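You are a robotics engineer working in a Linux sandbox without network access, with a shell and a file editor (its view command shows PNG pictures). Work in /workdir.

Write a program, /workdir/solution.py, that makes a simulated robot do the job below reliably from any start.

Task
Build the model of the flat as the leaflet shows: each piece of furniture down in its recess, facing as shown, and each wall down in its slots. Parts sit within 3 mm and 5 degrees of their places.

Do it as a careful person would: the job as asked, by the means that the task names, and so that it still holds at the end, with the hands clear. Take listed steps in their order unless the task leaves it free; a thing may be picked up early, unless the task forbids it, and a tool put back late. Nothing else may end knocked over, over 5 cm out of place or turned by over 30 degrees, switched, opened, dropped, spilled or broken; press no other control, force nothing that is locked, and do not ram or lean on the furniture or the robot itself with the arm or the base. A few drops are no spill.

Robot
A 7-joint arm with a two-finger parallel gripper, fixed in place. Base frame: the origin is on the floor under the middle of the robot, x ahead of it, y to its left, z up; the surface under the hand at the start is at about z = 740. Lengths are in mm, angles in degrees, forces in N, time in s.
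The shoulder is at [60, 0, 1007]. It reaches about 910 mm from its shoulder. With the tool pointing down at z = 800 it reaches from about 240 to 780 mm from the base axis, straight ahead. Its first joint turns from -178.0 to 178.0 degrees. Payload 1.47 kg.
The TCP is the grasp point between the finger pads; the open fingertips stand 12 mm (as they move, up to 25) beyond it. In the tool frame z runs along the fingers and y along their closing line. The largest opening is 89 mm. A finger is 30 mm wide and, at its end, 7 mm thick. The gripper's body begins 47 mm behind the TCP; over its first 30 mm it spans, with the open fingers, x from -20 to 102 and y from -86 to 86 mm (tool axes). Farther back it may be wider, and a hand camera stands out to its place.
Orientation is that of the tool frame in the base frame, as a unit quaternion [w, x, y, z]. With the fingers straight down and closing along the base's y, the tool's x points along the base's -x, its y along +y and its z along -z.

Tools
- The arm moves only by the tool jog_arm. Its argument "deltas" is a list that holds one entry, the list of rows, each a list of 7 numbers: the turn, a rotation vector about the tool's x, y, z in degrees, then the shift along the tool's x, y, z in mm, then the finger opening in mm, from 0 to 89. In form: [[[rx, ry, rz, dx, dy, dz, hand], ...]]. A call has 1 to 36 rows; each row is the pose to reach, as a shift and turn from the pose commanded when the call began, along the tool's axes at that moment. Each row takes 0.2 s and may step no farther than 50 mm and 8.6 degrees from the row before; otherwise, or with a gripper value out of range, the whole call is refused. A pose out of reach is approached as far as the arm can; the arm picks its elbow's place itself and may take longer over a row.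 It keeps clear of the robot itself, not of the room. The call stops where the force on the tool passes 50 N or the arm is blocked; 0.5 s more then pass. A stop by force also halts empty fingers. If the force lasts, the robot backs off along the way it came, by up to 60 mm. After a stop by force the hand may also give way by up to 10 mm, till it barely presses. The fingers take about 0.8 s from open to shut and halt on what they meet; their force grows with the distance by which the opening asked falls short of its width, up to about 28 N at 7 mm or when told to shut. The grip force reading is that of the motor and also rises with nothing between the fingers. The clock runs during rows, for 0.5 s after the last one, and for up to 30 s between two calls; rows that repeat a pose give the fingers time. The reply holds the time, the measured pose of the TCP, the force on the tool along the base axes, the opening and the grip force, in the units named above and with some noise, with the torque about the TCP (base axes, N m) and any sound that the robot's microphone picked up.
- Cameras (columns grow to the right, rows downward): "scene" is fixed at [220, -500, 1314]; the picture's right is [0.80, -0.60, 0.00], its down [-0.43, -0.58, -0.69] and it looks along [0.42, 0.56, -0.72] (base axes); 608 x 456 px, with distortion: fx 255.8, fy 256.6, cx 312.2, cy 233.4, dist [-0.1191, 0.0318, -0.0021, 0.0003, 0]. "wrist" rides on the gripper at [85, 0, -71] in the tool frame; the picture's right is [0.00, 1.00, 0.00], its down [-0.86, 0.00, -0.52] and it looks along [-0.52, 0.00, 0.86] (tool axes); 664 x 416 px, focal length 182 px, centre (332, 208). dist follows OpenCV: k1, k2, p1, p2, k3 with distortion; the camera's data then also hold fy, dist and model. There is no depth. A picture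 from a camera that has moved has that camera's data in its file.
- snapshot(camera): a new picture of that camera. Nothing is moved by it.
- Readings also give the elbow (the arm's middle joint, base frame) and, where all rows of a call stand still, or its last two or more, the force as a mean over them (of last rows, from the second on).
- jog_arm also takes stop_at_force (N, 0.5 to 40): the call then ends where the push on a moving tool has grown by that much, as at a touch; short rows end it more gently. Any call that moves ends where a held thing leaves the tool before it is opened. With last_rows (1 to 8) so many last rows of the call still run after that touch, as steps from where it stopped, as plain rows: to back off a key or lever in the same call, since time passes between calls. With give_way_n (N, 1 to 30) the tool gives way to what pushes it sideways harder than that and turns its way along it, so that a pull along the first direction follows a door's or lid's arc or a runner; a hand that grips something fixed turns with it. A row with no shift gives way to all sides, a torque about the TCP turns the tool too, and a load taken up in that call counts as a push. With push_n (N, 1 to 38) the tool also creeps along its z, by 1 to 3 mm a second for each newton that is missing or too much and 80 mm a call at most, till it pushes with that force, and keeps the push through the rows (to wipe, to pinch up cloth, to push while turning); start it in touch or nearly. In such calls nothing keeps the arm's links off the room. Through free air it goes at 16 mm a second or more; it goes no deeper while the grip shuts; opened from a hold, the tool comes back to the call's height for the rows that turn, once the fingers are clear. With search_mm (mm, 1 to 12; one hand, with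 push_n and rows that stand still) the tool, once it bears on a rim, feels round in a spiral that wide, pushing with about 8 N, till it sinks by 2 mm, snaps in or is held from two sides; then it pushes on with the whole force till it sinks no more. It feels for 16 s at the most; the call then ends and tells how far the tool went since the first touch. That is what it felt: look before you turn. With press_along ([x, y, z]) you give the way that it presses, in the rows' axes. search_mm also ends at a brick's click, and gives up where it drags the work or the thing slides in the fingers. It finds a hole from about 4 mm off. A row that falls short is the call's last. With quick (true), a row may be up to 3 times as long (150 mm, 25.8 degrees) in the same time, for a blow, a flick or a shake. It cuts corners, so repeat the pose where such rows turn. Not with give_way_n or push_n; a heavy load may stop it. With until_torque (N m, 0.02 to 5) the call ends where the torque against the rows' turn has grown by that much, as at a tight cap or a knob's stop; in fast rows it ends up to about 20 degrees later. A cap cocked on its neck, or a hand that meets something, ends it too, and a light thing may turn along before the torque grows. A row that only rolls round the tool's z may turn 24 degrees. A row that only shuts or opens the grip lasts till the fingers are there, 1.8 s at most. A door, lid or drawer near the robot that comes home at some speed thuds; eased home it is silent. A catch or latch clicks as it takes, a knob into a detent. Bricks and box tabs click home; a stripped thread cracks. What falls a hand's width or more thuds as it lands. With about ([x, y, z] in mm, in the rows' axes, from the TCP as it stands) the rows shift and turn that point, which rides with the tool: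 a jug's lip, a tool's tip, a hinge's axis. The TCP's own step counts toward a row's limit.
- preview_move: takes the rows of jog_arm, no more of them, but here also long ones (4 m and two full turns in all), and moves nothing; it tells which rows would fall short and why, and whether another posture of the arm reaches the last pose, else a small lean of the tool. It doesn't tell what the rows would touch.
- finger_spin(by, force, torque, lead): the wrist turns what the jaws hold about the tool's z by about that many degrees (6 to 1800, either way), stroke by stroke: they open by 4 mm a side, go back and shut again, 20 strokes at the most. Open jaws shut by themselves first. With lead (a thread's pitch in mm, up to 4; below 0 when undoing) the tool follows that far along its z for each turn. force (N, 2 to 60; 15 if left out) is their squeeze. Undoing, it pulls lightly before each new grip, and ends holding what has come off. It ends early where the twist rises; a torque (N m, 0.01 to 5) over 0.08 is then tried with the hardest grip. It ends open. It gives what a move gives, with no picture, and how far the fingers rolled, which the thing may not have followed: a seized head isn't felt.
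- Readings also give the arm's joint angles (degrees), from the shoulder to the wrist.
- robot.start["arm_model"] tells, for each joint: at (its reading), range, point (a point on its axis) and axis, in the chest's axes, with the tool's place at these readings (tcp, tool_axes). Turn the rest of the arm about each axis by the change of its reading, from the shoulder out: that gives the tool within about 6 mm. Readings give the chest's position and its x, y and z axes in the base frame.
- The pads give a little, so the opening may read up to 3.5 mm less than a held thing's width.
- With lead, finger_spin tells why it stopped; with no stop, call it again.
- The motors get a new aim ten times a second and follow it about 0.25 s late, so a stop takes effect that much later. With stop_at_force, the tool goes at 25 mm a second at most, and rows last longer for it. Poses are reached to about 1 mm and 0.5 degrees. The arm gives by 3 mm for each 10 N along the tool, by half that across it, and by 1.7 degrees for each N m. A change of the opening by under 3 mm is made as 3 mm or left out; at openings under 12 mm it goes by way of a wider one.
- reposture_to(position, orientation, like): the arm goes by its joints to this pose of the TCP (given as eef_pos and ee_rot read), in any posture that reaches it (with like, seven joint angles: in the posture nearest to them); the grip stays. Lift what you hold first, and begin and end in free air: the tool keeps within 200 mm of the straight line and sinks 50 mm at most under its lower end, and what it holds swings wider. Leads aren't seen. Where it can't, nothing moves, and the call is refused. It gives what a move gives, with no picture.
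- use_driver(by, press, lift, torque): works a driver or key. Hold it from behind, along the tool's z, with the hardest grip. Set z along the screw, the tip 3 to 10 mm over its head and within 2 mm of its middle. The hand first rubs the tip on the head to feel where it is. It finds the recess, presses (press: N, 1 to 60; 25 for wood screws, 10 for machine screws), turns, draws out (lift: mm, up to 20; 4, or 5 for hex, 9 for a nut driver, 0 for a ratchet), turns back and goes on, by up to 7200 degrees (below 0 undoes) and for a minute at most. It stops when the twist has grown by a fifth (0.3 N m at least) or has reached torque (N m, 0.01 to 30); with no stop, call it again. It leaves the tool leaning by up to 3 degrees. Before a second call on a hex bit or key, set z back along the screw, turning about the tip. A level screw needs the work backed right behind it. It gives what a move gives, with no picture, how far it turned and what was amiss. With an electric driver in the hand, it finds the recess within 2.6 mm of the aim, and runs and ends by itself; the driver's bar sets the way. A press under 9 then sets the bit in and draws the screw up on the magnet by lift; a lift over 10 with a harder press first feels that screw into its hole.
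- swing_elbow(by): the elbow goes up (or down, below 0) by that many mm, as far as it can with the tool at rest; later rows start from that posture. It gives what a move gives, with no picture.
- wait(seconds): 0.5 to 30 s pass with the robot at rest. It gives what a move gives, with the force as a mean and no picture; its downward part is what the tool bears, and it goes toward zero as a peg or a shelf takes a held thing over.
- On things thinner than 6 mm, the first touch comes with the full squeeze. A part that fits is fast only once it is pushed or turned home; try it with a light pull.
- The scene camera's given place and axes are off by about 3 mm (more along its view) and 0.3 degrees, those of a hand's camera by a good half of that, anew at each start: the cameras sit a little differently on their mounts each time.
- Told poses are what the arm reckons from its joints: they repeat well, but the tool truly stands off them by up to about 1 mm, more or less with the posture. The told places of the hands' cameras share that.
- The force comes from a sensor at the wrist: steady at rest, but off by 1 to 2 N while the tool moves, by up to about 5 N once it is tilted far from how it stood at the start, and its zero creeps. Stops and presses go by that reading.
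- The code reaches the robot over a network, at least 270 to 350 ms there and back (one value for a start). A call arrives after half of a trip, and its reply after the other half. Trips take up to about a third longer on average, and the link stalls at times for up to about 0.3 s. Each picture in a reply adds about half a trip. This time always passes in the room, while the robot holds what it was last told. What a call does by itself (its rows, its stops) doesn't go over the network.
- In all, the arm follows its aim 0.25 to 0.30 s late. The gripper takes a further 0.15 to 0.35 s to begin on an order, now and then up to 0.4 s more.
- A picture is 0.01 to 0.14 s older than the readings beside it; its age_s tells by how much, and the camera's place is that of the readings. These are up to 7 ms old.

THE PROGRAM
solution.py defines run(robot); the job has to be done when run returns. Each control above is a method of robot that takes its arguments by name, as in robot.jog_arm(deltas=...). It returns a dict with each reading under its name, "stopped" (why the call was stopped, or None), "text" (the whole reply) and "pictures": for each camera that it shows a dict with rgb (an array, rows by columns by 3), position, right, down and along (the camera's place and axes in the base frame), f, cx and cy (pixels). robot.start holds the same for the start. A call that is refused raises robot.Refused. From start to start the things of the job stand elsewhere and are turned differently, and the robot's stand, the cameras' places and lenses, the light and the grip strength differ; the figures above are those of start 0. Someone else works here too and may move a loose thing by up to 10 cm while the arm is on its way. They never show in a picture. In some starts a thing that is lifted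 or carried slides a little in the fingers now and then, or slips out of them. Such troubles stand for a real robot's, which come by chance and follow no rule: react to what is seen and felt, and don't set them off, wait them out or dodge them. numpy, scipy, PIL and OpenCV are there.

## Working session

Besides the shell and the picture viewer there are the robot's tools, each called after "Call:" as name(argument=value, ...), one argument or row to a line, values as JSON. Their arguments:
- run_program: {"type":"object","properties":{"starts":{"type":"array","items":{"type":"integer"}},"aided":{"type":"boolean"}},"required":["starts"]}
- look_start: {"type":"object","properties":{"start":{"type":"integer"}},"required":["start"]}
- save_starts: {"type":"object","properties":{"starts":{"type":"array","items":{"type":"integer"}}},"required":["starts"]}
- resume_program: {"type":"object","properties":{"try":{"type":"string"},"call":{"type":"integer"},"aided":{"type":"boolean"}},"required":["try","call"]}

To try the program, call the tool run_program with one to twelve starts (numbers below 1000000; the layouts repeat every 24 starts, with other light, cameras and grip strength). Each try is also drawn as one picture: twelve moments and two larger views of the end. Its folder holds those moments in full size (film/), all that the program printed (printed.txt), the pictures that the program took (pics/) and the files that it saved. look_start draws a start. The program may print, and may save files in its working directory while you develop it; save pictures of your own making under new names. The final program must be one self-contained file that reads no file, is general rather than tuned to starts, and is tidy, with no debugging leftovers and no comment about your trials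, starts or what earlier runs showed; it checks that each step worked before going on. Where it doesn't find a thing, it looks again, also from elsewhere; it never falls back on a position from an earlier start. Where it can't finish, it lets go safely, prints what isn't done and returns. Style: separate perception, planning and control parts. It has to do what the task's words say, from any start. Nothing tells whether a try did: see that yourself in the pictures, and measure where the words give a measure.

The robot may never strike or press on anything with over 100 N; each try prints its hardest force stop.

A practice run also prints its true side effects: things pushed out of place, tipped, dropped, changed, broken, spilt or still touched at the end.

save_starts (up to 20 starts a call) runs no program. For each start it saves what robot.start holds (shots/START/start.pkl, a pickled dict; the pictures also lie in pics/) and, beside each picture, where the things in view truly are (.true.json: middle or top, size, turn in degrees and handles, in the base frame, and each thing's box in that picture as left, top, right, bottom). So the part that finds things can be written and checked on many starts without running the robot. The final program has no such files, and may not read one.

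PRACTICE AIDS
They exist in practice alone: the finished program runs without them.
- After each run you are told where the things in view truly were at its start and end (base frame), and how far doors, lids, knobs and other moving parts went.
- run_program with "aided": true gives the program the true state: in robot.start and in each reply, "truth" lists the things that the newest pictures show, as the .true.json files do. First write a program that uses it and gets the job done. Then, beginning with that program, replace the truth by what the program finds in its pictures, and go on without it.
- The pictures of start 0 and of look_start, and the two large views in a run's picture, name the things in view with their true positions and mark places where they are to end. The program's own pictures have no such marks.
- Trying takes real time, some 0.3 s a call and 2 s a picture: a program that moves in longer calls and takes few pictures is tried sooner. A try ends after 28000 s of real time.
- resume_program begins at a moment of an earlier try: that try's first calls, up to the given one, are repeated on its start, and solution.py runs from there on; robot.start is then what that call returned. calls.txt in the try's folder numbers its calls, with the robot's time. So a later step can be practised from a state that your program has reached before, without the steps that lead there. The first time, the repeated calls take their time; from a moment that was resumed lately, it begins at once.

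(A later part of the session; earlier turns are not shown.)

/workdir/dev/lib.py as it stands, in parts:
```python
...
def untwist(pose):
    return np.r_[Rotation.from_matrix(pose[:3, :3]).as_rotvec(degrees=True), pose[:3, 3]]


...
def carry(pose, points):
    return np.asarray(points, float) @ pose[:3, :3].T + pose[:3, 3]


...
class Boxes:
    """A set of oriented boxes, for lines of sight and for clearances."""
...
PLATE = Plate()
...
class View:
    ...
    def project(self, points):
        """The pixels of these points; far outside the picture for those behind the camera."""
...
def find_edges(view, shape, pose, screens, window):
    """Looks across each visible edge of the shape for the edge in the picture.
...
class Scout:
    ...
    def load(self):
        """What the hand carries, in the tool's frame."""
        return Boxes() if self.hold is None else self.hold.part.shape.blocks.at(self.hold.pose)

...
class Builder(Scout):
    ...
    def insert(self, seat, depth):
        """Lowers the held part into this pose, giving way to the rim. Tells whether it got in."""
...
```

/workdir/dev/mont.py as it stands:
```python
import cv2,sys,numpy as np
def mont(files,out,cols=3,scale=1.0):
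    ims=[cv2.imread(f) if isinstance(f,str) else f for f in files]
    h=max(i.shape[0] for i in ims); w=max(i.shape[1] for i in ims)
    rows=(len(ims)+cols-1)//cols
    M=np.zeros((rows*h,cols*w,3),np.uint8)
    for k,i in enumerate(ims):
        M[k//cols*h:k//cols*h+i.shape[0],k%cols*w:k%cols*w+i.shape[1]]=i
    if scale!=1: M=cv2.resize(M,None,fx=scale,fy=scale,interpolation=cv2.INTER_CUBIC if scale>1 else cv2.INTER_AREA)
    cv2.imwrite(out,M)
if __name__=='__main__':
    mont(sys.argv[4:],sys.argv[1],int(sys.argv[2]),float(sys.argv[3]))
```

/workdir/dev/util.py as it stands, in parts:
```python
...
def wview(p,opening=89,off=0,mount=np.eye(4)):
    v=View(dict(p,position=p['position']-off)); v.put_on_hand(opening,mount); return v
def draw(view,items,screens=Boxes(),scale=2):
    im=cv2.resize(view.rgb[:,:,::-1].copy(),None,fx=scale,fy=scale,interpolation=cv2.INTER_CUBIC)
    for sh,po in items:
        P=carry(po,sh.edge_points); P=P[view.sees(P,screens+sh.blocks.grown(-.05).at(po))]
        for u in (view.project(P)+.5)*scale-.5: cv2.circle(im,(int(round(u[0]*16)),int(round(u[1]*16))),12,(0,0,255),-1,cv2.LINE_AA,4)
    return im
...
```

View /tmp/a.png

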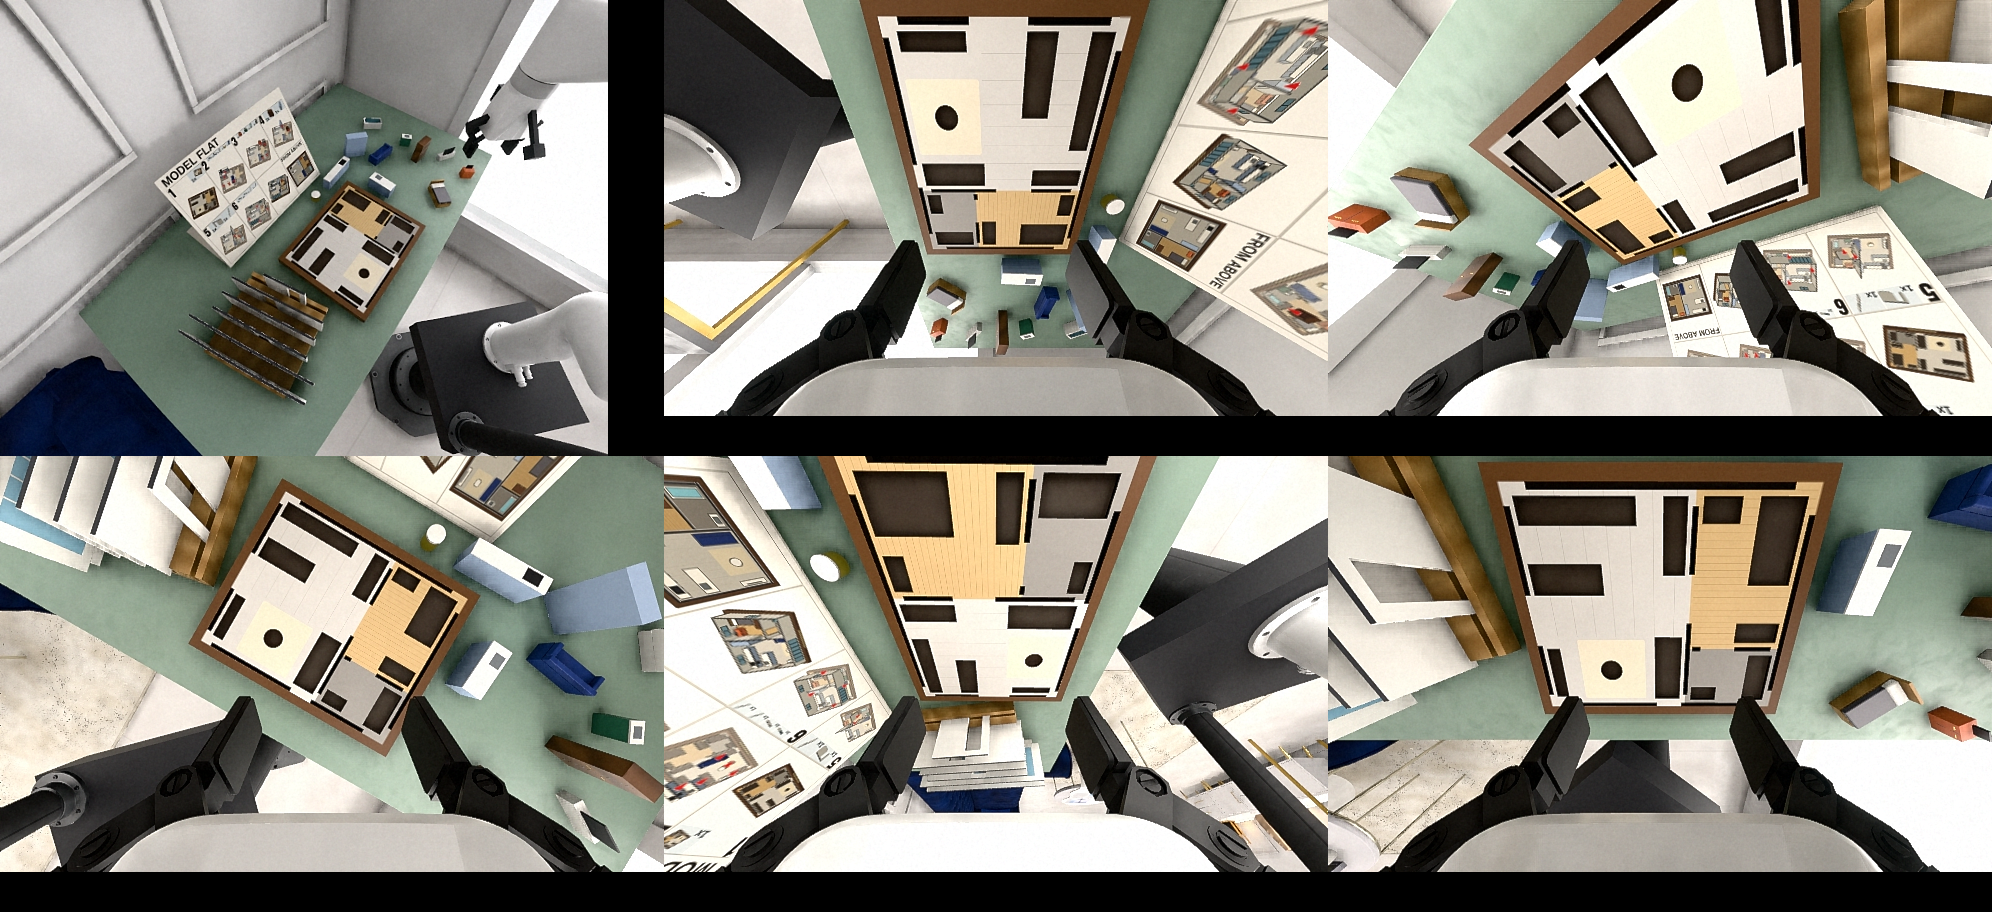

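```bash
cd /workdir; cat src/c_vision.py; cat dev/util.py
```

```text
# ======================================================================================
# Perception: pictures, and poses from edges
# ======================================================================================

FAR = 2000.0


class View:
    """A picture with its camera. A wrist picture also knows the hand that stands in it."""

    def __init__(self, picture):
        self.rgb = np.asarray(picture["rgb"], np.uint8)
        self.light = (self.rgb / np.float32(255)) ** 2.2
        self.told = shift(*picture["position"])
        axes = np.array([picture["right"], picture["down"], picture["along"]], float).T
        self.told[:3, :3] = Rotation.from_matrix(axes).as_matrix()
        self.pose = self.told
        self.focal = np.array([picture["f"], picture.get("fy", picture["f"])], float)
        self.centre = np.array([picture["cx"], picture["cy"]], float) - 0.5
        self.distortion = np.array(picture.get("dist", np.zeros(5)), float)
        self.tool, self.hand, self.tones = None, Boxes(), None

    def put_on_hand(self, opening, mount):
        self.tool, self.pose = self.told @ inverse(CAMERA), self.told @ mount
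        self.hand = hand_outline(opening).at(self.tool)

    @property
    def eye(self):
        return self.pose[:3, 3]

    def project(self, points):
        """The pixels of these points; far outside the picture for those behind the camera."""
        local = (points - self.eye) @ self.pose[:3, :3]
        ahead = local[..., 2] > 0.3 * np.linalg.norm(local, axis=-1)
        flat = local[..., :2] / np.where(ahead, local[..., 2], 1e9)[..., None]
        if self.distortion.any():
            k1, k2, p1, p2, k3 = self.distortion
            x, y = flat[..., 0], flat[..., 1]
            r2 = x * x + y * y
            gain = 1 + r2 * (k1 + r2 * (k2 + r2 * k3))
            flat = np.stack([x * gain + 2 * p1 * x * y + p2 * (r2 + 2 * x * x),
                             y * gain + 2 * p2 * x * y + p1 * (r2 + 2 * y * y)], -1)
        return np.where(ahead[..., None], flat * self.focal + self.centre, -1e4)

    def frames(self, pixels, margin=2):
        size = np.array(self.rgb.shape[1::-1])
        return ((pixels > margin) & (pixels < size - 1 - margin)).all(-1)

    def sees(self, points, screens):
        """Which points lie in the picture, hidden neither by the screens nor by the hand."""
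        seen = self.frames(self.project(points))
        seen[seen] = ~(screens + self.hand).hide(points[seen], self.eye)
        return seen

    def rays(self, step=1):
        """The lines of sight of a wrist picture's pixels."""
        height, width = self.rgb.shape[:2]
        pixels = np.stack(np.meshgrid(spread(0, width, step), spread(0, height, step)), -1) - 0.5
        return np.dstack([(pixels - self.centre) / self.focal, np.ones(pixels.shape[:2])]) @ self.pose[:3, :3].T

    def distances(self, boxes):
        """How far off the boxes are at each pixel, up to FAR."""
        rays = self.rays(4)
        free = boxes.free_way(self.eye + FAR * unit(rays).reshape(-1, 3), self.eye)
        return FAR * cv2.erode(np.kron(free.reshape(rays.shape[:2]), np.ones((4, 4))), np.ones((5, 5)))

    def covered(self, boxes):
        """The pixels that the boxes cover."""
        return self.distances(boxes) < FAR

    def meets(self, frame, height):
        """Where in the frame each pixel's line of sight meets a level plane."""
        eye, rays = carry(inverse(frame), self.eye), self.rays() @ frame[:3, :3]
        return eye[:2] + rays[..., :2] * (height - eye[2]) / np.minimum(rays[..., 2:], -1e-3)


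def read_pixels(image, pixels):
    """The image's values at these pixels, in between them too."""
    pixels = np.asarray(pixels, np.float32)
    if pixels.ndim == 2:
        return read_pixels(image, pixels[:, None])[:, 0]
    return cv2.remap(image, pixels[..., 0], pixels[..., 1], cv2.INTER_LINEAR,
                     borderMode=cv2.BORDER_REPLICATE)


@dataclass
class Fit:
    """A pose that was fitted to edges: how many were in view and what share of them agree."""
    pose: np.ndarray
    count: int = 0
    share: float = 0.0


def find_edges(view, shape, pose, screens, window):
    """Looks across each visible edge of the shape for the edge in the picture.

    Gives which edge points are in view, their pixel normals, the pixels found and their weights.
    """
    points = carry(pose, shape.edge_points)
    seen = view.sees(points, screens + shape.blocks.grown(-0.05).at(pose))
    points, axes = points[seen], pose[:3, :3].T
    pixels = view.project(points)
    along = view.project(points + 0.1 * shape.edge_ways[seen] @ axes) - pixels
    stretch = np.linalg.norm(along, axis=1) / 0.1
    along = unit(along)
    normals = along[:, ::-1] * [1, -1]
    if not len(points):
        return seen, normals, pixels, np.zeros(0)
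    offsets = np.arange(-2 * window - 4, 2 * window + 5) / 2
    lines = pixels[:, None] + offsets[:, None] * normals[:, None]
    profile = sum(read_pixels(view.light, lines + k * along[:, None]) for k in (-1, 0, 1)) / 3
    slope = 2 * ndimage.gaussian_filter1d(profile, 1.0, axis=1, order=1, mode="nearest")
    lighter = view.project(points + 0.1 * shape.edge_light[seen] @ axes) - pixels
    sign = np.sign((lighter * normals).sum(1))[:, None]
    strength = np.where(sign == 0, np.sqrt((slope ** 2).mean(2)), sign * slope.mean(2))
    inner = strength[:, 1:-1]
    peaks = (inner >= strength[:, :-2]) & (inner > strength[:, 2:]) & (inner > 0)
    peaks &= np.abs(offsets[1:-1]) <= window
    contrast = np.abs(strength) * 116 / (profile.mean(2) + 0.003) ** 0.55
    appeal = peaks * np.sqrt(contrast[:, 1:-1]) * np.exp(-0.5 * (offsets[1:-1] / window) ** 2)
    best, rows = appeal.argmax(1) + 1, np.arange(len(points))
    before, top, after = (strength[rows, best + k] for k in (-1, 0, 1))
    found = offsets[best] + 0.25 * (before - after) / np.minimum(before - 2 * top + after, -1e-9)
    weights = peaks.any(1) * np.minimum(1, stretch / 0.8) / (1 + 36 / (contrast[rows, best] ** 2 + 1e-3))
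    return seen, normals, pixels + found[:, None] * normals, weights


def tally(shape, pose, views, screens):
    """How many of the shape's edge points the views bear out, less those that they don't."""
    weights = np.concatenate([find_edges(view, shape, pose, screens, 1)[3] for view in views])
    return 2 * (weights > 0.15).sum() - len(weights)


def as_seen(shape, pose, view, screens):
    """The shape with just those edge points that the view bears out, each moved to where it shows."""
    seen, _, pixels, weights = find_edges(view, shape, pose, screens, 1.5)
    depths = carry(inverse(view.pose) @ pose, shape.edge_points[seen])[:, 2:]
    points = np.c_[(pixels - view.centre) / view.focal * depths, depths]
    shape, clear = copy.copy(shape), weights > 0.3
    shape.edge_points = carry(inverse(pose) @ view.pose, points[clear])
    shape.edge_ways, shape.edge_light = shape.edge_ways[seen][clear], shape.edge_light[seen][clear]
    shape.blocks = shape.blocks.grown(-1.5)
    return shape


def fit_pose(shape, pose, views, slack, screens=Boxes(), windows=(5, 3, 2, 1.5), frame=None):
    """Moves the shape until its edges lie on those in the pictures.

    `slack` tells how far it may be expected to turn about and shift along the axes of `frame`,
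    which is its own unless given.
    """
    frame = pose if frame is None else frame
    about = inverse(pose) @ frame
    stiffness = 1 / np.maximum(slack, 1e-3) ** 2
    nudges = [about @ twist(step) @ inverse(about) for step in 0.01 * np.eye(6)]
    for window in windows:
        found = [find_edges(view, shape, pose, screens, window) for view in views]
        weights = np.concatenate([edges[3] for edges in found])
        if len(weights) < 6:
            return Fit(pose)

        def misses(trial):
            return np.concatenate([((view.project(carry(trial, shape.edge_points[seen])) - pixels) * normals).sum(1)
                                   for view, (seen, normals, pixels, _) in zip(views, found)])

        for _ in range(3):
            miss = misses(pose)
            slopes = np.array([misses(pose @ nudge) - miss for nudge in nudges]).T / 0.01
            trust = weights / (1 + (miss / (0.3 * window)) ** 2) ** 2
            normal = slopes.T @ (slopes * trust[:, None]) + np.diag(stiffness)
            pull = slopes.T @ (trust * miss) + stiffness * untwist(inverse(frame) @ pose @ about)
            pose = pose @ about @ twist(-np.linalg.solve(normal, pull)) @ inverse(about)
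    agree = (np.abs(misses(pose)) < 0.8) & (weights > 0.15)
    return Fit(twist(untwist(pose)), len(weights), float(agree.mean()))


def find_plate(view, height):
    """The plate's rough pose and how well it matches, from its pattern of recesses."""
    cell, half = 5.0, 46
    xs, ys = np.arange(-400, 1100, cell), np.arange(-1000, 1000, cell)
    pixels = view.project(np.stack([*np.meshgrid(xs, ys), np.full((len(ys), len(xs)), height)], -1))
    grey = cv2.GaussianBlur(view.rgb.mean(2).astype(np.float32), (0, 0), 0.8)
    ground = np.where(view.frames(pixels), read_pixels(grey, pixels), np.float32(grey.mean()))
    fine = np.arange(-half * cell, half * cell + 1)
    pattern = cv2.GaussianBlur(PLATE.brightness(*np.meshgrid(fine, fine)), (0, 0), cell / 2)
    x, y = np.meshgrid(fine[::int(cell)], fine[::int(cell)])
    best = (-1.0, None)
    for yaw in range(0, 360, 3):
        local = np.stack([x, y], -1) @ turn(z=yaw)[:2, :2]
        mask = (np.abs(local) < np.divide(PLATE_SIZE[:2], 2)).all(2).astype(np.float32)
        kernel = read_pixels(pattern, local + half * cell)
        kernel = (kernel - kernel[mask > 0].mean()) * mask
        energy = cv2.filter2D(ground ** 2, -1, mask) - cv2.filter2D(ground, -1, mask) ** 2 / mask.sum()
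        match = (cv2.filter2D(ground, -1, kernel / np.linalg.norm(kernel))
                 / np.sqrt(np.maximum(energy, 0) + 25 * mask.sum()))
        row, column = np.unravel_index(match.argmax(), match.shape)
        if match[row, column] > best[0]:
            best = (float(match[row, column]), shift(xs[column], ys[row], height) @ turn(z=yaw))
    return best


def calibrate_mount(views, sightings, height=None):
    """How the wrist camera truly sits on its mount, and the plate's pose.

    Each sighting is the plate's pose in the frame of that view's camera; `height` is that of
    the plate's top where it has been felt.
    """
    first = level(views[0].told @ sightings[0])

    def unpack(numbers):
        return twist(numbers[:6]), first @ shift(*numbers[6:9]) @ turn(z=numbers[9])

    def misses(numbers):
        mount, plate = unpack(numbers)
        rows = [untwist(inverse(plate) @ view.told @ mount @ sighting) / np.repeat([0.06, 0.4], 3)
                for view, sighting in zip(views, sightings)]
        rows.append(numbers[:6] / np.repeat([0.25, 2.0], 3))
        rows.append([0.0 if height is None else (plate[2, 3] - height) / 0.3])
        return np.concatenate(rows)

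    return unpack(least_squares(misses, np.zeros(10), loss="soft_l1").x)
import sys; sys.path.insert(0,'/workdir/dev')
from lib import *
import cam, json, glob, pickle, time
from mont import mont
np.set_printoptions(precision=2,suppress=True,linewidth=220)
def wview(p,opening=89,off=0,mount=np.eye(4)):
    v=View(dict(p,position=p['position']-off)); v.put_on_hand(opening,mount); return v
def draw(view,items,screens=Boxes(),scale=2):
    im=cv2.resize(view.rgb[:,:,::-1].copy(),None,fx=scale,fy=scale,interpolation=cv2.INTER_CUBIC)
    for sh,po in items:
        P=carry(po,sh.edge_points); P=P[view.sees(P,screens+sh.blocks.grown(-.05).at(po))]
        for u in (view.project(P)+.5)*scale-.5: cv2.circle(im,(int(round(u[0]*16)),int(round(u[1]*16))),12,(0,0,255),-1,cv2.LINE_AA,4)
    return im
def face(view,pose,o,ex,ey,xr,yr,res,grid=True):
    xs=np.arange(xr[0],xr[1],res); ys=np.arange(yr[1],yr[0],-res)
    X=carry(pose,np.array(o)+xs[None,:,None]*np.array(ex)+ys[:,None,None]*np.array(ey))
    uv=view.project(X).astype('f4'); im=cv2.remap(view.rgb[:,:,::-1].copy(),uv[...,0],uv[...,1],cv2.INTER_CUBIC)
    if grid:
        for x in range(int(np.ceil(xr[0]/10))*10,int(xr[1])+1,10):
            for y in range(int(np.ceil(yr[0]/10))*10,int(yr[1])+1,10):
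                cv2.drawMarker(im,(int(round((x-xr[0])/res)),int(round((yr[1]-y)/res))),(0,0,255) if x or y else (255,0,255),0,5)
    return im
def truth0(s):
    T={}
    for c in ['scene','wrist']:
        for t in json.load(open(f'/workdir/shots/{s%24}/pics/000_{c}.true.json'))['things']: T[t['name'][6:]]=shift(*t['centre'][:2],t['foot_top_z'][0])@turn(z=t['yaw'])
    return T
import re,os
def load_survey(run):
    f=f'/workdir/runs/{run}/survey.pkl'
    if os.path.exists(f): return pickle.load(open(f,'rb'))
    txt=open(f'/workdir/runs/{run}/printed.txt').read().strip().split('\n')
    off=np.array(json.loads(txt[-1]))
    V=[wview(p,89,off) for p in cam.wrists(run)]
    sc=View(cam.load(f'/workdir/runs/{run}/pics/000_scene.png'))
    _,P0=find_plate(sc,766)
    P0=fit_pose(PLATE,P0,V[3:6],[.01,.01,3,8,8,.01],windows=(8,6,4,2)).pose
    vs=[];ss=[]
    for v in V:
        ft=fit_pose(PLATE,P0,[v],[1,1,1,5,5,5],windows=(5,3,2,1.5))
        if ft.count>300 and ft.share>.8: vs.append(v);ss.append(inverse(v.pose)@ft.pose)
    M,P=calibrate_mount(vs,ss,766)
    res=np.array([untwist(inverse(P)@v.told@M@s) for v,s in zip(vs,ss)])
    M2,P2=calibrate_mount(vs,ss,None)
    print(run,len(vs),untwist(M),untwist(P)[2:5],'rms',res.std(0),'free z',round(P2[2,3],2))
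    for v in V: v.pose=v.told@M
    pickle.dump((V,sc,P),open(f,'wb')); return V,sc,P
RUNS=sorted(os.path.basename(d) for d in glob.glob('/workdir/runs/013_*'))
def layout(run): return int(run.split('start')[1])%24
class Rec:
    def __init__(self,run):
        self.run=run; d=pickle.load(open(f'/workdir/runs/{run}/rec.pkl','rb')); self.v=d['views']; self.fits=d['fits']; self.d=d
        self.files=sorted(glob.glob(f'/workdir/runs/{run}/pics/*wrist.png'),key=lambda f:int(os.path.basename(f).split('_')[0]))
        self.map={}
        pos=np.array([json.load(open(f[:-4]+'.json'))['position'] for f in self.files])
        j=0
        for i,v in enumerate(self.v):
            dist=np.linalg.norm(pos[j:]-v['told'][:3,3],axis=1); ok=np.nonzero(dist<1.6)[0]
            k=j+ok[0]
            while k+1<len(pos) and np.linalg.norm(pos[k+1]-pos[k])<0.3 and False: k+=1
            self.map[i]=k; j=k+1
    def view(self,i):
        r=self.v[i]; p=cam.load(self.files[self.map[i]]); p['position']=r['told'][:3,3]
        v=View(p); v.told=r['told']; v.put_on_hand(r['opening'],r['mount'])
        if not hasattr(self,'tone'): self.tone=state(self.run,self.d['states'][0][0])[1]['tone']
        balance(v,self.tone); return v
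BY={p.name:p for p in PARTS}
def crop(view,items,centre,half=60,scale=4,screens=Boxes(),dots=True):
    u=view.project(np.array([centre]))[0]; x0,y0=(u-half).astype(int)
    M=np.float32([[scale,0,(-x0+.5)*scale-.5],[0,scale,(-y0+.5)*scale-.5]])
    im=cv2.warpAffine(view.rgb[:,:,::-1].copy(),M,(2*half*scale,)*2,flags=cv2.INTER_CUBIC)
    for (sh,po),col in zip(items,[(0,0,255),(0,255,0),(255,0,255)]):
        P=carry(po,sh.edge_points); P=P[view.sees(P,screens+sum((s.blocks.grown(-.05).at(p) for s,p in items),Boxes()))]
        for q in (view.project(P)-[x0,y0]+.5)*scale-.5: cv2.circle(im,(int(round(q[0]*16)),int(round(q[1]*16))),16,col,-1,cv2.LINE_AA,4)
    return im
def events(R):
    """per part: list of fits in order"""
    E=[];cur=None
    for f in R.fits:
        by=f['by']
        if f['name'] in BY and ('pick' in by or 'seat' in by):
            if cur is None or cur['name']!=f['name'] or ('sight' in by and cur['grip'] is not None): cur=dict(name=f['name'],sight=[],grip=None,hold=[],plate=[],seated=None); E.append(cur)
            if 'sight' in by: cur['sight'].append(f)
            elif by[-1]=='pick': cur['grip']=f
            elif by[-1]=='check_hold': cur['hold'].append(f)
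            elif by[-1]=='seat': cur['seated']=f
        elif f['name']=='Assembly': cur['plate'].append(f)
    return [e for e in E if e['grip'] is not None]
def state(run,call):
    import io
    class U(pickle.Unpickler):
        def persistent_load(s,n): return BY[n]
    d=pickle.load(open(f'/workdir/runs/{run}/rec.pkl','rb'))
    s=[s for s in d['states'] if s[0]==call][0]; d=U(io.BytesIO(s[2])).load()
    sc=Scene(d['scene']['table'],d['scene']['plate']); sc.__dict__.update(d['scene']); return sc,d
```

```bash
cd /workdir; python3 - <<'E'
import pickle,sys,numpy as np
sys.path.insert(0,'dev')
from lib import *
np.set_printoptions(precision=2,suppress=True,linewidth=200)
R=pickle.load(open('runs/049_start89/rec.pkl','rb'))
for f in R['fits']: print(f['name'],f['by'][-2:],f['views'],untwist(f['pose']),untwist(f['out']),round(f['share'],2))
for s in (85,87,88):
  R=pickle.load(open(f'runs/049_start{s}/rec.pkl','rb'))
  print(s)
  for f in R['fits'][:9]: print(f['name'],f['by'][-1:],f['views'],untwist(f['pose']),untwist(f['out']),round(f['share'],2))
E
```

```text
Plate ['survey', 'calibrate'] [0, 1, 2, 3, 4] [  0.    0.  -45.  395.  325.  767.3] [ -0.    -0.01 -45.13 395.95 324.54 767.3 ] 0.41
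Plate ['survey', 'calibrate'] [0] [ -0.    -0.01 -45.13 395.95 324.54 767.3 ] [ -0.27  -0.2  -45.19 394.82 325.64 769.41] 0.58
Plate ['survey', 'calibrate'] [1] [ -0.    -0.01 -45.13 395.95 324.54 767.3 ] [  0.06  -0.19 -45.21 394.84 324.96 769.14] 0.55
Plate ['survey', 'calibrate'] [2] [ -0.    -0.01 -45.13 395.95 324.54 767.3 ] [ -0.08   0.07 -45.09 395.67 324.58 769.78] 0.59
Plate ['survey', 'calibrate'] [3] [ -0.    -0.01 -45.13 395.95 324.54 767.3 ] [  0.09   0.13 -45.15 397.19 324.15 768.83] 0.55
Plate ['survey', 'calibrate'] [4] [ -0.    -0.01 -45.13 395.95 324.54 767.3 ] [ -0.06   0.11 -45.13 394.46 324.06 769.2 ] 0.52
85
Plate ['calibrate'] [0, 1, 2, 3, 4] [  0.    0.  -45.  360.  360.  767.3] [  0.     0.   -44.7  366.07 365.77 767.29] 0.63
Plate ['calibrate'] [0] [  0.     0.   -44.7  366.07 365.77 767.29] [ -0.03   0.05 -44.81 366.88 365.44 765.65] 1.0
Plate ['calibrate'] [1] [  0.     0.   -44.7  366.07 365.77 767.29] [ -0.1   -0.03 -44.83 367.75 366.93 765.82] 1.0
Plate ['calibrate'] [2] [  0.     0.   -44.7  366.07 365.77 767.29] [ -0.04  -0.01 -44.8  367.16 366.46 765.2 ] 1.0
Plate ['calibrate'] [3] [  0.     0.   -44.7  366.07 365.77 767.29] [  0.04   0.05 -44.79 366.39 365.71 765.09] 1.0
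Plate ['calibrate'] [4] [  0.     0.   -44.7  366.07 365.77 767.29] [  0.04   0.06 -44.79 365.2  366.34 765.3 ] 1.0
Shape ['examine'] [0, 1, 2, 3, 4, 5, 6, 7, 8, 9, 10, 11] [  -0.     -0.   -127.21  120.5   608.71  747.8 ] [  -0.     -0.   -126.55  118.49  606.91  747.81] 0.49
Shape ['examine'] [0, 1, 2, 3, 4, 5, 6, 7, 8, 9, 10, 11] [  0.     0.    52.79  16.45 670.05 747.8 ] [ -0.    -0.01  53.47  16.   670.24 747.8 ] 0.36
Shape ['examine'] [0, 1, 2, 3, 4, 5, 6, 7, 8, 9, 10, 11] [  -0.     -0.   -127.21  199.15  513.38  747.8 ] [   0.      0.03 -126.82  197.85  512.17  747.81] 0.27
87
Plate ['calibrate'] [0, 1, 2, 3, 4] [  0.    0.  -45.  365.  435.  767.3] [ -0.     0.01 -44.82 364.23 437.45 767.29] 0.44
Plate ['calibrate'] [0] [ -0.     0.01 -44.82 364.23 437.45 767.29] [  0.2    0.04 -44.98 366.3  437.15 763.44] 1.0
Plate ['calibrate'] [1] [ -0.     0.01 -44.82 364.23 437.45 767.29] [  0.06   0.29 -44.93 366.18 438.09 763.4 ] 1.0
Plate ['calibrate'] [2] [ -0.     0.01 -44.82 364.23 437.45 767.29] [  0.13   0.25 -45.   365.31 437.78 763.16] 1.0
Plate ['calibrate'] [3] [ -0.     0.01 -44.82 364.23 437.45 767.29] [  0.16   0.11 -45.09 365.46 438.39 763.87] 1.0
Plate ['calibrate'] [4] [ -0.     0.01 -44.82 364.23 437.45 767.29] [ -0.05  -0.1  -44.99 365.98 436.84 763.48] 1.0
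Shape ['examine'] [0, 1, 2, 3, 4, 5, 6, 7, 8, 9, 10, 11] [  -0.     -0.   -127.15  140.73  691.72  747.85] [  -0.     -0.01 -127.21  140.08  691.74  747.86] 0.42
Shape ['examine'] [0, 1, 2, 3, 4, 5, 6, 7, 8, 9, 10, 11] [  0.     0.    52.85  36.62 752.95 747.85] [ -0.    -0.    52.81  37.3  754.91 747.85] 0.33
Shape ['examine'] [0, 1, 2, 3, 4, 5, 6, 7, 8, 9, 10, 11] [  -0.     -0.   -127.15  219.47  596.47  747.85] [  -0.      0.02 -127.18  219.57  597.48  747.86] 0.2
88
Plate ['calibrate'] [0, 1, 2, 3, 4] [ -0.   -0.  -90.  470.   -5.  767.3] [  0.01   0.   -90.01 468.38  -0.69 767.3 ] 0.76
Plate ['calibrate'] [0] [  0.01   0.   -90.01 468.38  -0.69 767.3 ] [  0.19  -0.01 -89.86 468.95   0.6  768.25] 1.0
Plate ['calibrate'] [1] [  0.01   0.   -90.01 468.38  -0.69 767.3 ] [  0.18   0.12 -89.84 467.59   1.14 768.2 ] 1.0
Plate ['calibrate'] [2] [  0.01   0.   -90.01 468.38  -0.69 767.3 ] [  0.11  -0.23 -89.93 468.46  -0.82 768.48] 1.0
Plate ['calibrate'] [3] [  0.01   0.   -90.01 468.38  -0.69 767.3 ] [ -0.13  -0.03 -89.82 467.16  -1.25 768.17] 1.0
Plate ['calibrate'] [4] [  0.01   0.   -90.01 468.38  -0.69 767.3 ] [ -0.01  -0.2  -89.86 468.35  -0.8  768.11] 1.0
Shape ['examine'] [0, 1, 2, 3, 4, 5, 6, 7, 8, 9, 10, 11] [  -0.     -0.   -179.93  510.56  359.96  747.61] [  0.     0.01 179.09 510.32 359.15 747.62] 0.64
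Shape ['examine'] [0, 1, 2, 3, 4, 5, 6, 7, 8, 9, 10, 11] [  0.     0.     0.07 474.41 479.91 747.61] [ -0.     0.    -0.64 474.39 480.07 747.61] 0.48
Shape ['examine'] [0, 1, 2, 3, 4, 5, 6, 7, 8, 9, 10, 11] [  -0.     -0.   -179.93  345.56  359.76  747.61] [ -0.01   0.   179.46 347.83 361.29 747.61] 0.37
```

```bash
cd /workdir; cat runs/049_start89/pics/012_wrist.json; echo; cat runs/049_start88/pics/012_wrist.json; echo; cat > dev/t50.py <<'E'
from util import *
run='049_start89'
R=pickle.load(open(f'runs/{run}/rec.pkl','rb'))
files=sorted(glob.glob(f'runs/{run}/pics/*wrist.png'))[1:]
V=[]
for f,r in zip(files,R['views']):
    p=cam.load(f); p['position']=r['told'][:3,3]; V.append(wview(p))
k=4
P=R['fits'][1+k]['out']; v=V[k]
seen,n,pix,w=find_edges(v,PLATE,P,Boxes(),3)
pr=v.project(carry(P,PLATE.edge_points[seen])); miss=((pix-pr)*n).sum(1)
lig=v.project(carry(P,PLATE.edge_points[seen]+.1*PLATE.edge_light[seen]))-pr
sg=np.sign((lig*n).sum(1))
print('miss toward light side', np.percentile((miss*sg)[sg!=0],[5,25,50,75,95]), 'w',np.percentile(w,[5,50]))
im=draw(v,[(PLATE,P)],scale=4)
cv2.imwrite('/tmp/a.png',im[100:1100,600:1900])
E
python3 dev/t50.py
```

```text
{"position": [381.9, 272.9, 1041.9], "right": [0.966, -0.2585, 0.0038], "down": [-0.2586, -0.9658, 0.0183], "along": [-0.0011, -0.0186, -0.9998], "f": 182.5, "cx": 332.0, "cy": 208.0, "age_s": 0.03}
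{"position": [424.4, -31.0, 1042.1], "right": [0.4996, -0.8663, -0.0011], "down": [-0.8661, -0.4995, 0.0205], "along": [-0.0183, -0.0093, -0.9998], "f": 182.5, "cx": 332.0, "cy": 208.0, "age_s": 0.038}
miss toward light side [-2.17 -0.21 -0.    0.48  2.42] w [0.   0.73]
```

View /tmp/a.png

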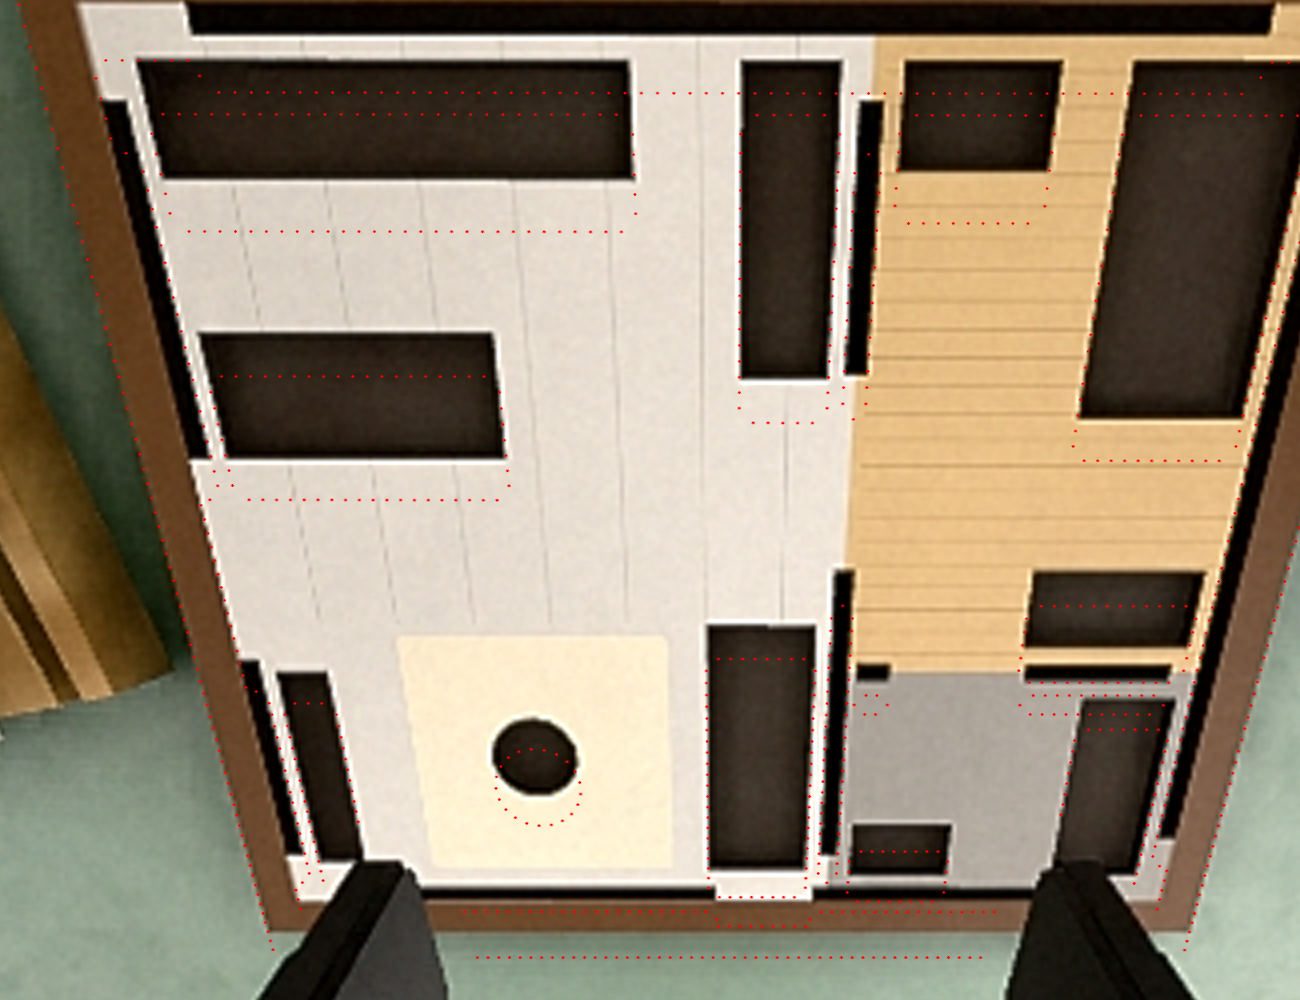

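```bash
cd /workdir; grep -n "^back wall" runs/049_start85/log.txt | head -3; tail -48 runs/049_start85/log.txt | cut -c1-200 | grep -v "  view"; tail -90 runs/049_start85/calls.txt | head -40 | cut -c1-150 | tr '\n' ';'
```

```text
528:back wall
542:back wall
557:back wall
   places [(np.float64(0.65), -10.0, 698.0, 767.0)]
   fallen 0.84 0.94 1.41 90
   fallen 0.84 0.94 1.41 90
  found again back wall [ 44.53 -98.39 -98.39  29.06 694.21 742.8 ]
TROUBLE the back wall can't be reached
back wall
  @call 616 cpu 189 wall 1197
  in rack [ 0.    0.    0.18 20.62  0.08 -0.  ] 0.2 0.14
  in rack [ 0.    0.    0.18 20.62  0.08 -0.  ] 0.2 0.14
   places [(np.float64(0.65), -56.0, 645.0, 772.0)]
   fallen 0.84 0.94 1.37 90
   fallen 0.84 0.94 1.37 90
  found again back wall [ 44.54 -98.38 -98.38  28.92 694.37 742.73]
TROUBLE the back wall can't be reached
long inner wall
  seated 0.9 0.79 0.92 4427 up -0.5 0.82
short inner wall
  seated 0.4 0.62 0.93 1129 up -0.4 0.65
side wall
  seated 0.6 0.94 0.86 3621 up 0.1 0.94
entrance wall
  seated 0.6 0.73 0.89 3733 up 0.1 0.75
balcony wall
  seated 0.4 0.85 0.84 4705 up 0.2 0.88
long inner wall
  seated 0.8 0.82 0.93 4410 up -0.5 0.84
short inner wall
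  seated 0.6 0.62 0.94 1114 up -0.6 0.65
side wall
  seated 0.5 0.93 0.86 3616 up -0.3 0.95
entrance wall
  seated 0.7 0.72 0.89 3745 up 0.2 0.76
balcony wall
  seated 0.7 0.84 0.84 4699 up -0.1 0.87
557 1020.1 s snapshot;558 1022.0 s jog_arm;559 1026.6 s jog_arm;560 1028.4 s jog_arm;561 1030.3 s jog_arm;562 1032.5 s jog_arm;563 1035.4 s reposture_to;564 1036.5 s jog_arm;565 1036.8 s snapshot;566 1039.5 s reposture_to;567 1040.6 s jog_arm;568 1040.9 s snapshot;569 1043.2 s reposture_to;570 1045.5 s jog_arm;571 1045.8 s snapshot;572 1048.8 s jog_arm;573 1050.8 s jog_arm;574 1051.2 s snapshot;575 1053.2 s jog_arm;576 1053.5 s snapshot;577 1055.4 s jog_arm;578 1057.0 s jog_arm;579 1058.5 s jog_arm;580 1060.7 s jog_arm;581 1063.7 s jog_arm;582 1064.0 s snapshot;583 1065.6 s jog_arm;584 1067.9 s reposture_to;585 1069.4 s jog_arm;586 1069.7 s snapshot;587 1078.8 s jog_arm;588 1082.0 s reposture_to;589 1083.3 s jog_arm;590 1083.6 s snapshot;591 1085.4 s jog_arm;592 1089.1 s reposture_to;593 1090.7 s jog_arm;594 1091.0 s snapshot;595 1096.1 s jog_arm;596 1097.9 s jog_arm;
```

View /workdir/runs/049_start85/film.png

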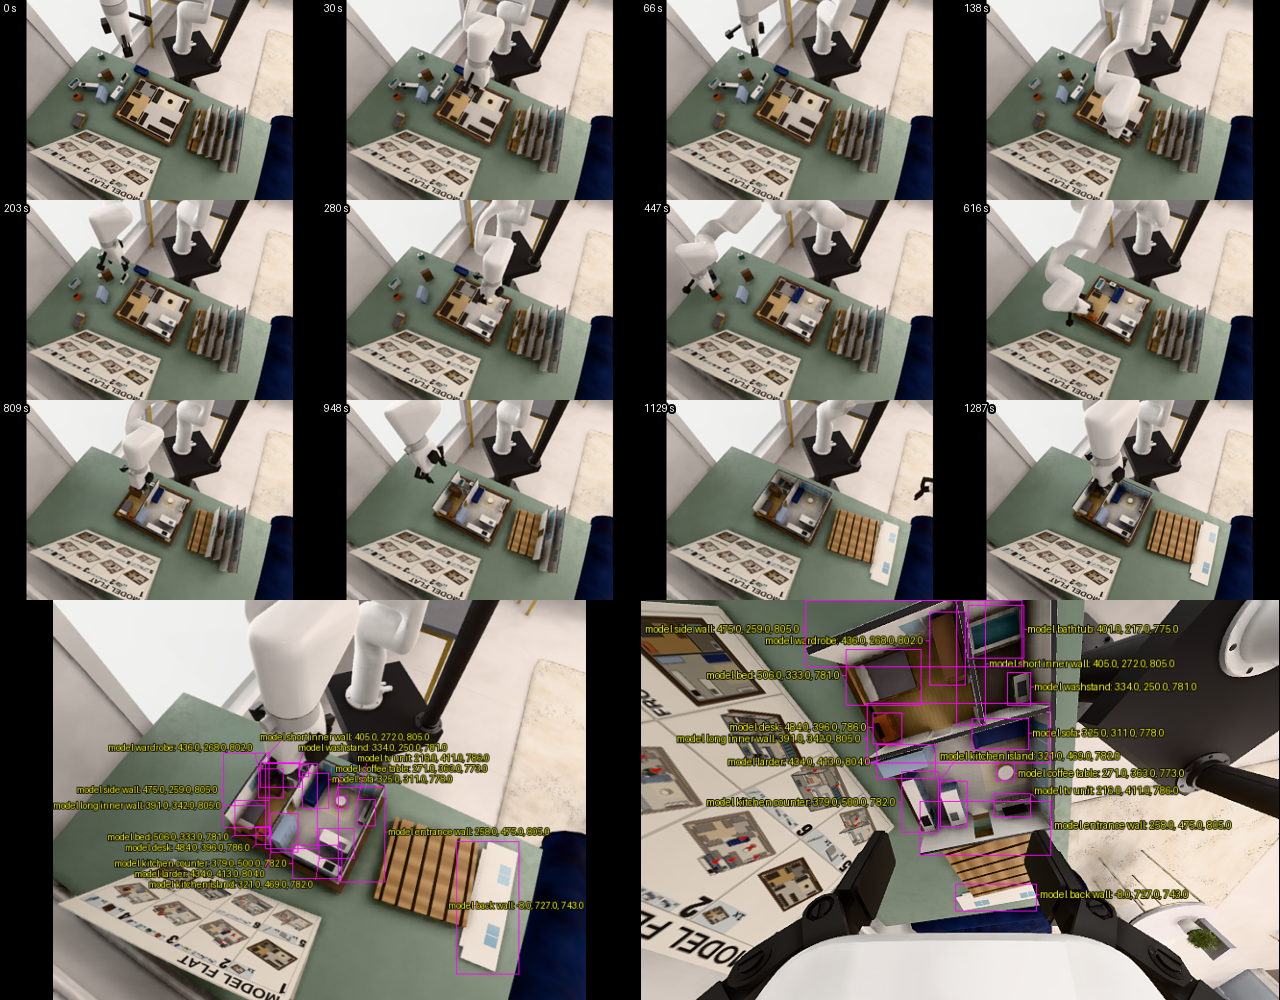

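```bash
cd /workdir; sed -n 500,545p runs/049_start85/log.txt | cut -c1-170 | grep -v "  view"; sed -n 55,124p src/b_parts.py
```

```text
  wall hold -0.03 0.98
  plate [ 0.   -0.06  0.04 -0.02  0.48 -0.03] 155 1.0
    stop: stopped in row 18: the force on the tool changed by as much as was asked; the commanded pose now lies on the r [ 0.3 -1.1  1. ]
  insert 0.0 [ 0.23 -0.07 -0.1   0.63  0.05  0.02] [ 0.33 -0.33  1.17]
  seated 0.6 0.69 0.98 2802 up 5.8 0.72
balcony wall
  @call 538 cpu 111 wall 1019
  move balcony wall seat 0.4
  sight [-0.   -0.    0.1   0.01 -0.69  0.  ] 0.98 1.0
  sight [ 0.   -0.   -0.07 -0.01 -0.19 -0.  ] 0.99 0.99
  grip 6.0 of 6.0 [ 0.35 -0.53  1.14] tilt 0.11 [ -1.21   0.   104.61]
  hold ref 46
  wall hold 0.09 1.0
  wall hold -1.7 1.0
  plate [-0.02  0.03 -0.1  -0.43 -0.48 -0.01] 27 0.93
  wall hold 0.04 0.96
  plate [-0.01  0.02 -0.11 -0.03 -0.68 -0.06] 70 0.97
    stop: stopped in row 18: the force on the tool changed by as much as was asked; the commanded pose now lies on the r [-0.1 -1.1  1.6]
  insert -0.1 [ 0.06 -0.07 -0.05 -0.01  0.24 -0.07] [-0.12 -0.68  1.93]
  seated 0.8 0.87 0.71 3655 up 7.2 0.86
back wall
  @call 565 cpu 112 wall 1056
  move back wall seat 1.9
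  sight [-0.   -0.    0.09 -0.19 -0.69  0.  ] 0.98 1.0
  sight [ 0.    0.   -0.12  0.   -0.36 -0.  ] 0.97 0.97
  grip 6.0 of 6.0 [ 0.16 -0.49  0.93] tilt 0.23 [24.    0.   94.61]
  hold ref 44
  wall hold -0.08 1.0
    stop: stopped in row 4: the held thing left the tool; the commanded pose is now the measured one [ 0.1 -0.7  0.8]
TROUBLE the part slipped out of the fingers
back wall
  @call 580 cpu 112 wall 1071
    name: str
    shape: Shape
    place: tuple
    turns: tuple = (0,)
    handles: tuple = ()

    @property
    def depth(self):
        """How far it stands in the plate."""
        return TAB if self.is_wall else RECESS_DEPTH

    @property
    def is_wall(self):
        return isinstance(self.shape, Wall)

    @property
    def is_round(self):
        return isinstance(self.shape, Drum)

    def seats(self):
        """The poses on the plate in which it faces as shown."""
        x, y, yaw = self.place
        return [shift(x, y, -self.depth) @ turn(z=yaw + more) for more in self.turns]


TAB = 12.0
RECESS_DEPTH = 6.3
PARTS = [
    Part("kitchen counter", cabinet("blue", 120, 24, 41.4, 2, paint=[
        ("black", -45, -19, -9, 9, 41, 41.4), ("black", -40, -20, -12, -11, 13, 32)]), (-85, 103, 0)),
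    Part("kitchen island", cabinet("blue", 80, 32, 41.4, 2, paint=[
        ("grey", 8, 28, -12, 4, 41, 41.4)]), (-105, 40, 180)),
    Part("tv unit", cabinet("pale", 70, 16, 24, more=[("black", -23.5, 23.5, 2, 5, 25, 50)]),
         (-137, -75, 90)),
    Part("coffee table", Drum(14, 23, "yellow", "white"), (-65, -70, 0), tuple(range(0, 360, 15))),
    Part("sofa", cabinet("navy", 88, 34, 23.5, more=[
        ("navy", -44, 44, 8, 17, 23.5, 33.3), ("navy", -44, -36.5, -17, 8, 23.5, 30.2),
        ("navy", 36.5, 44, -17, 8, 23.5, 30.2)]), (10, -69, -90)),
    Part("desk", cabinet("orange", 38, 22, 34, more=[("black", -11, 11, 4, 7, 34.3, 49.5)]),
         (62, 104, 0)),
    Part("washstand", cabinet("green", 34, 20, 39.4, 2, paint=[("grey", -9, 9, -6, 6, 39, 39.4)]),
         (60, -105, 180), handles=((-8.5, 31), (8.5, 31))),
    Part("bathtub", Shape([
        ("white", -33, 33, -15, 15, 0, 16.5), ("white", -33, 33, -15, -11, 16.5, 28),
        ("white", -33, 33, 11, 15, 16.5, 28), ("white", -33, -29, -11, 11, 16.5, 28),
        ("white", 29, 33, -11, 11, 16.5, 28)], [("teal", -29.2, 29.2, -11.2, 11.2, 15.5, 27.8)]),
         (130, -82, 90), (0, 180)),
    Part("bed", cabinet("oak", 46, 80, 20, more=[
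        ("oak", -23, 23, 37, 40, 20, 40), ("grey", -21.5, 21.5, -38.5, 20.5, 20, 27),
        ("white", -21.5, 21.5, 20.5, 35, 20, 26)]), (122, 75, 0)),
    Part("wardrobe", cabinet("brown", 52, 24, 82), (119, -20, 180), handles=((-13, 46.5), (13, 46.5))),
    Part("larder", cabinet("blue", 70, 24, 86), (15, 80, -90),
         handles=((-23.3, 46), (0, 46), (23.3, 46))),
    Part("long inner wall", Wall(238, [(-107, -8), (46, 107)], door=(2, 36)), (35, 0, 90)),
    Part("short inner wall", Wall(110, [(-53, -43), (1, 47)], door=(-39, -7)), (94, -40, 0)),
    Part("side wall", Wall(238, [(-100, 100)], windows=[(-24, 24, 48, 86)]), (153, 0, 90), (0, 180)),
    Part("entrance wall", Wall(238, [(-107, -36), (24, 107)], door=(-28, 16)), (-153, 0, 90)),
    Part("balcony wall", Wall(312, [(-140, -5), (30, 120)], windows=[(-135, 15, 22, 90)]), (0, -123, 0)),
    Part("back wall", Wall(312, [(-130, 130)], windows=[(-106, -54, 58, 90), (54, 106, 58, 90)]),
         (0, 123, 0), (0, 180)),
]
FURNITURE = [part for part in PARTS if not part.is_wall]
WALLS = [part for part in PARTS if part.is_wall]
RACK_LIFT, RACK_DEPTH = 8.0, 24.0
RACK_ROWS = [(110, 100), (238, 60), (238, 20), (238, -20), (312, -60), (312, -100)]
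RACK = Shape([("walnut", -108, 108, -120, 120, -RACK_LIFT, RACK_DEPTH)], step=6.0)
LEAFLET = Shape([("white", -210, 210, 2, 6, 5, 305)], step=12.0)
LEAFLET_LEAN = turn(x=-30)
LEAFLET_BULK = (Boxes.spanning((-212, 212, -2, 30, -4, 310)).at(LEAFLET_LEAN)
                + Boxes.spanning((-212, 212, 75, 170, 0, 130)))
```

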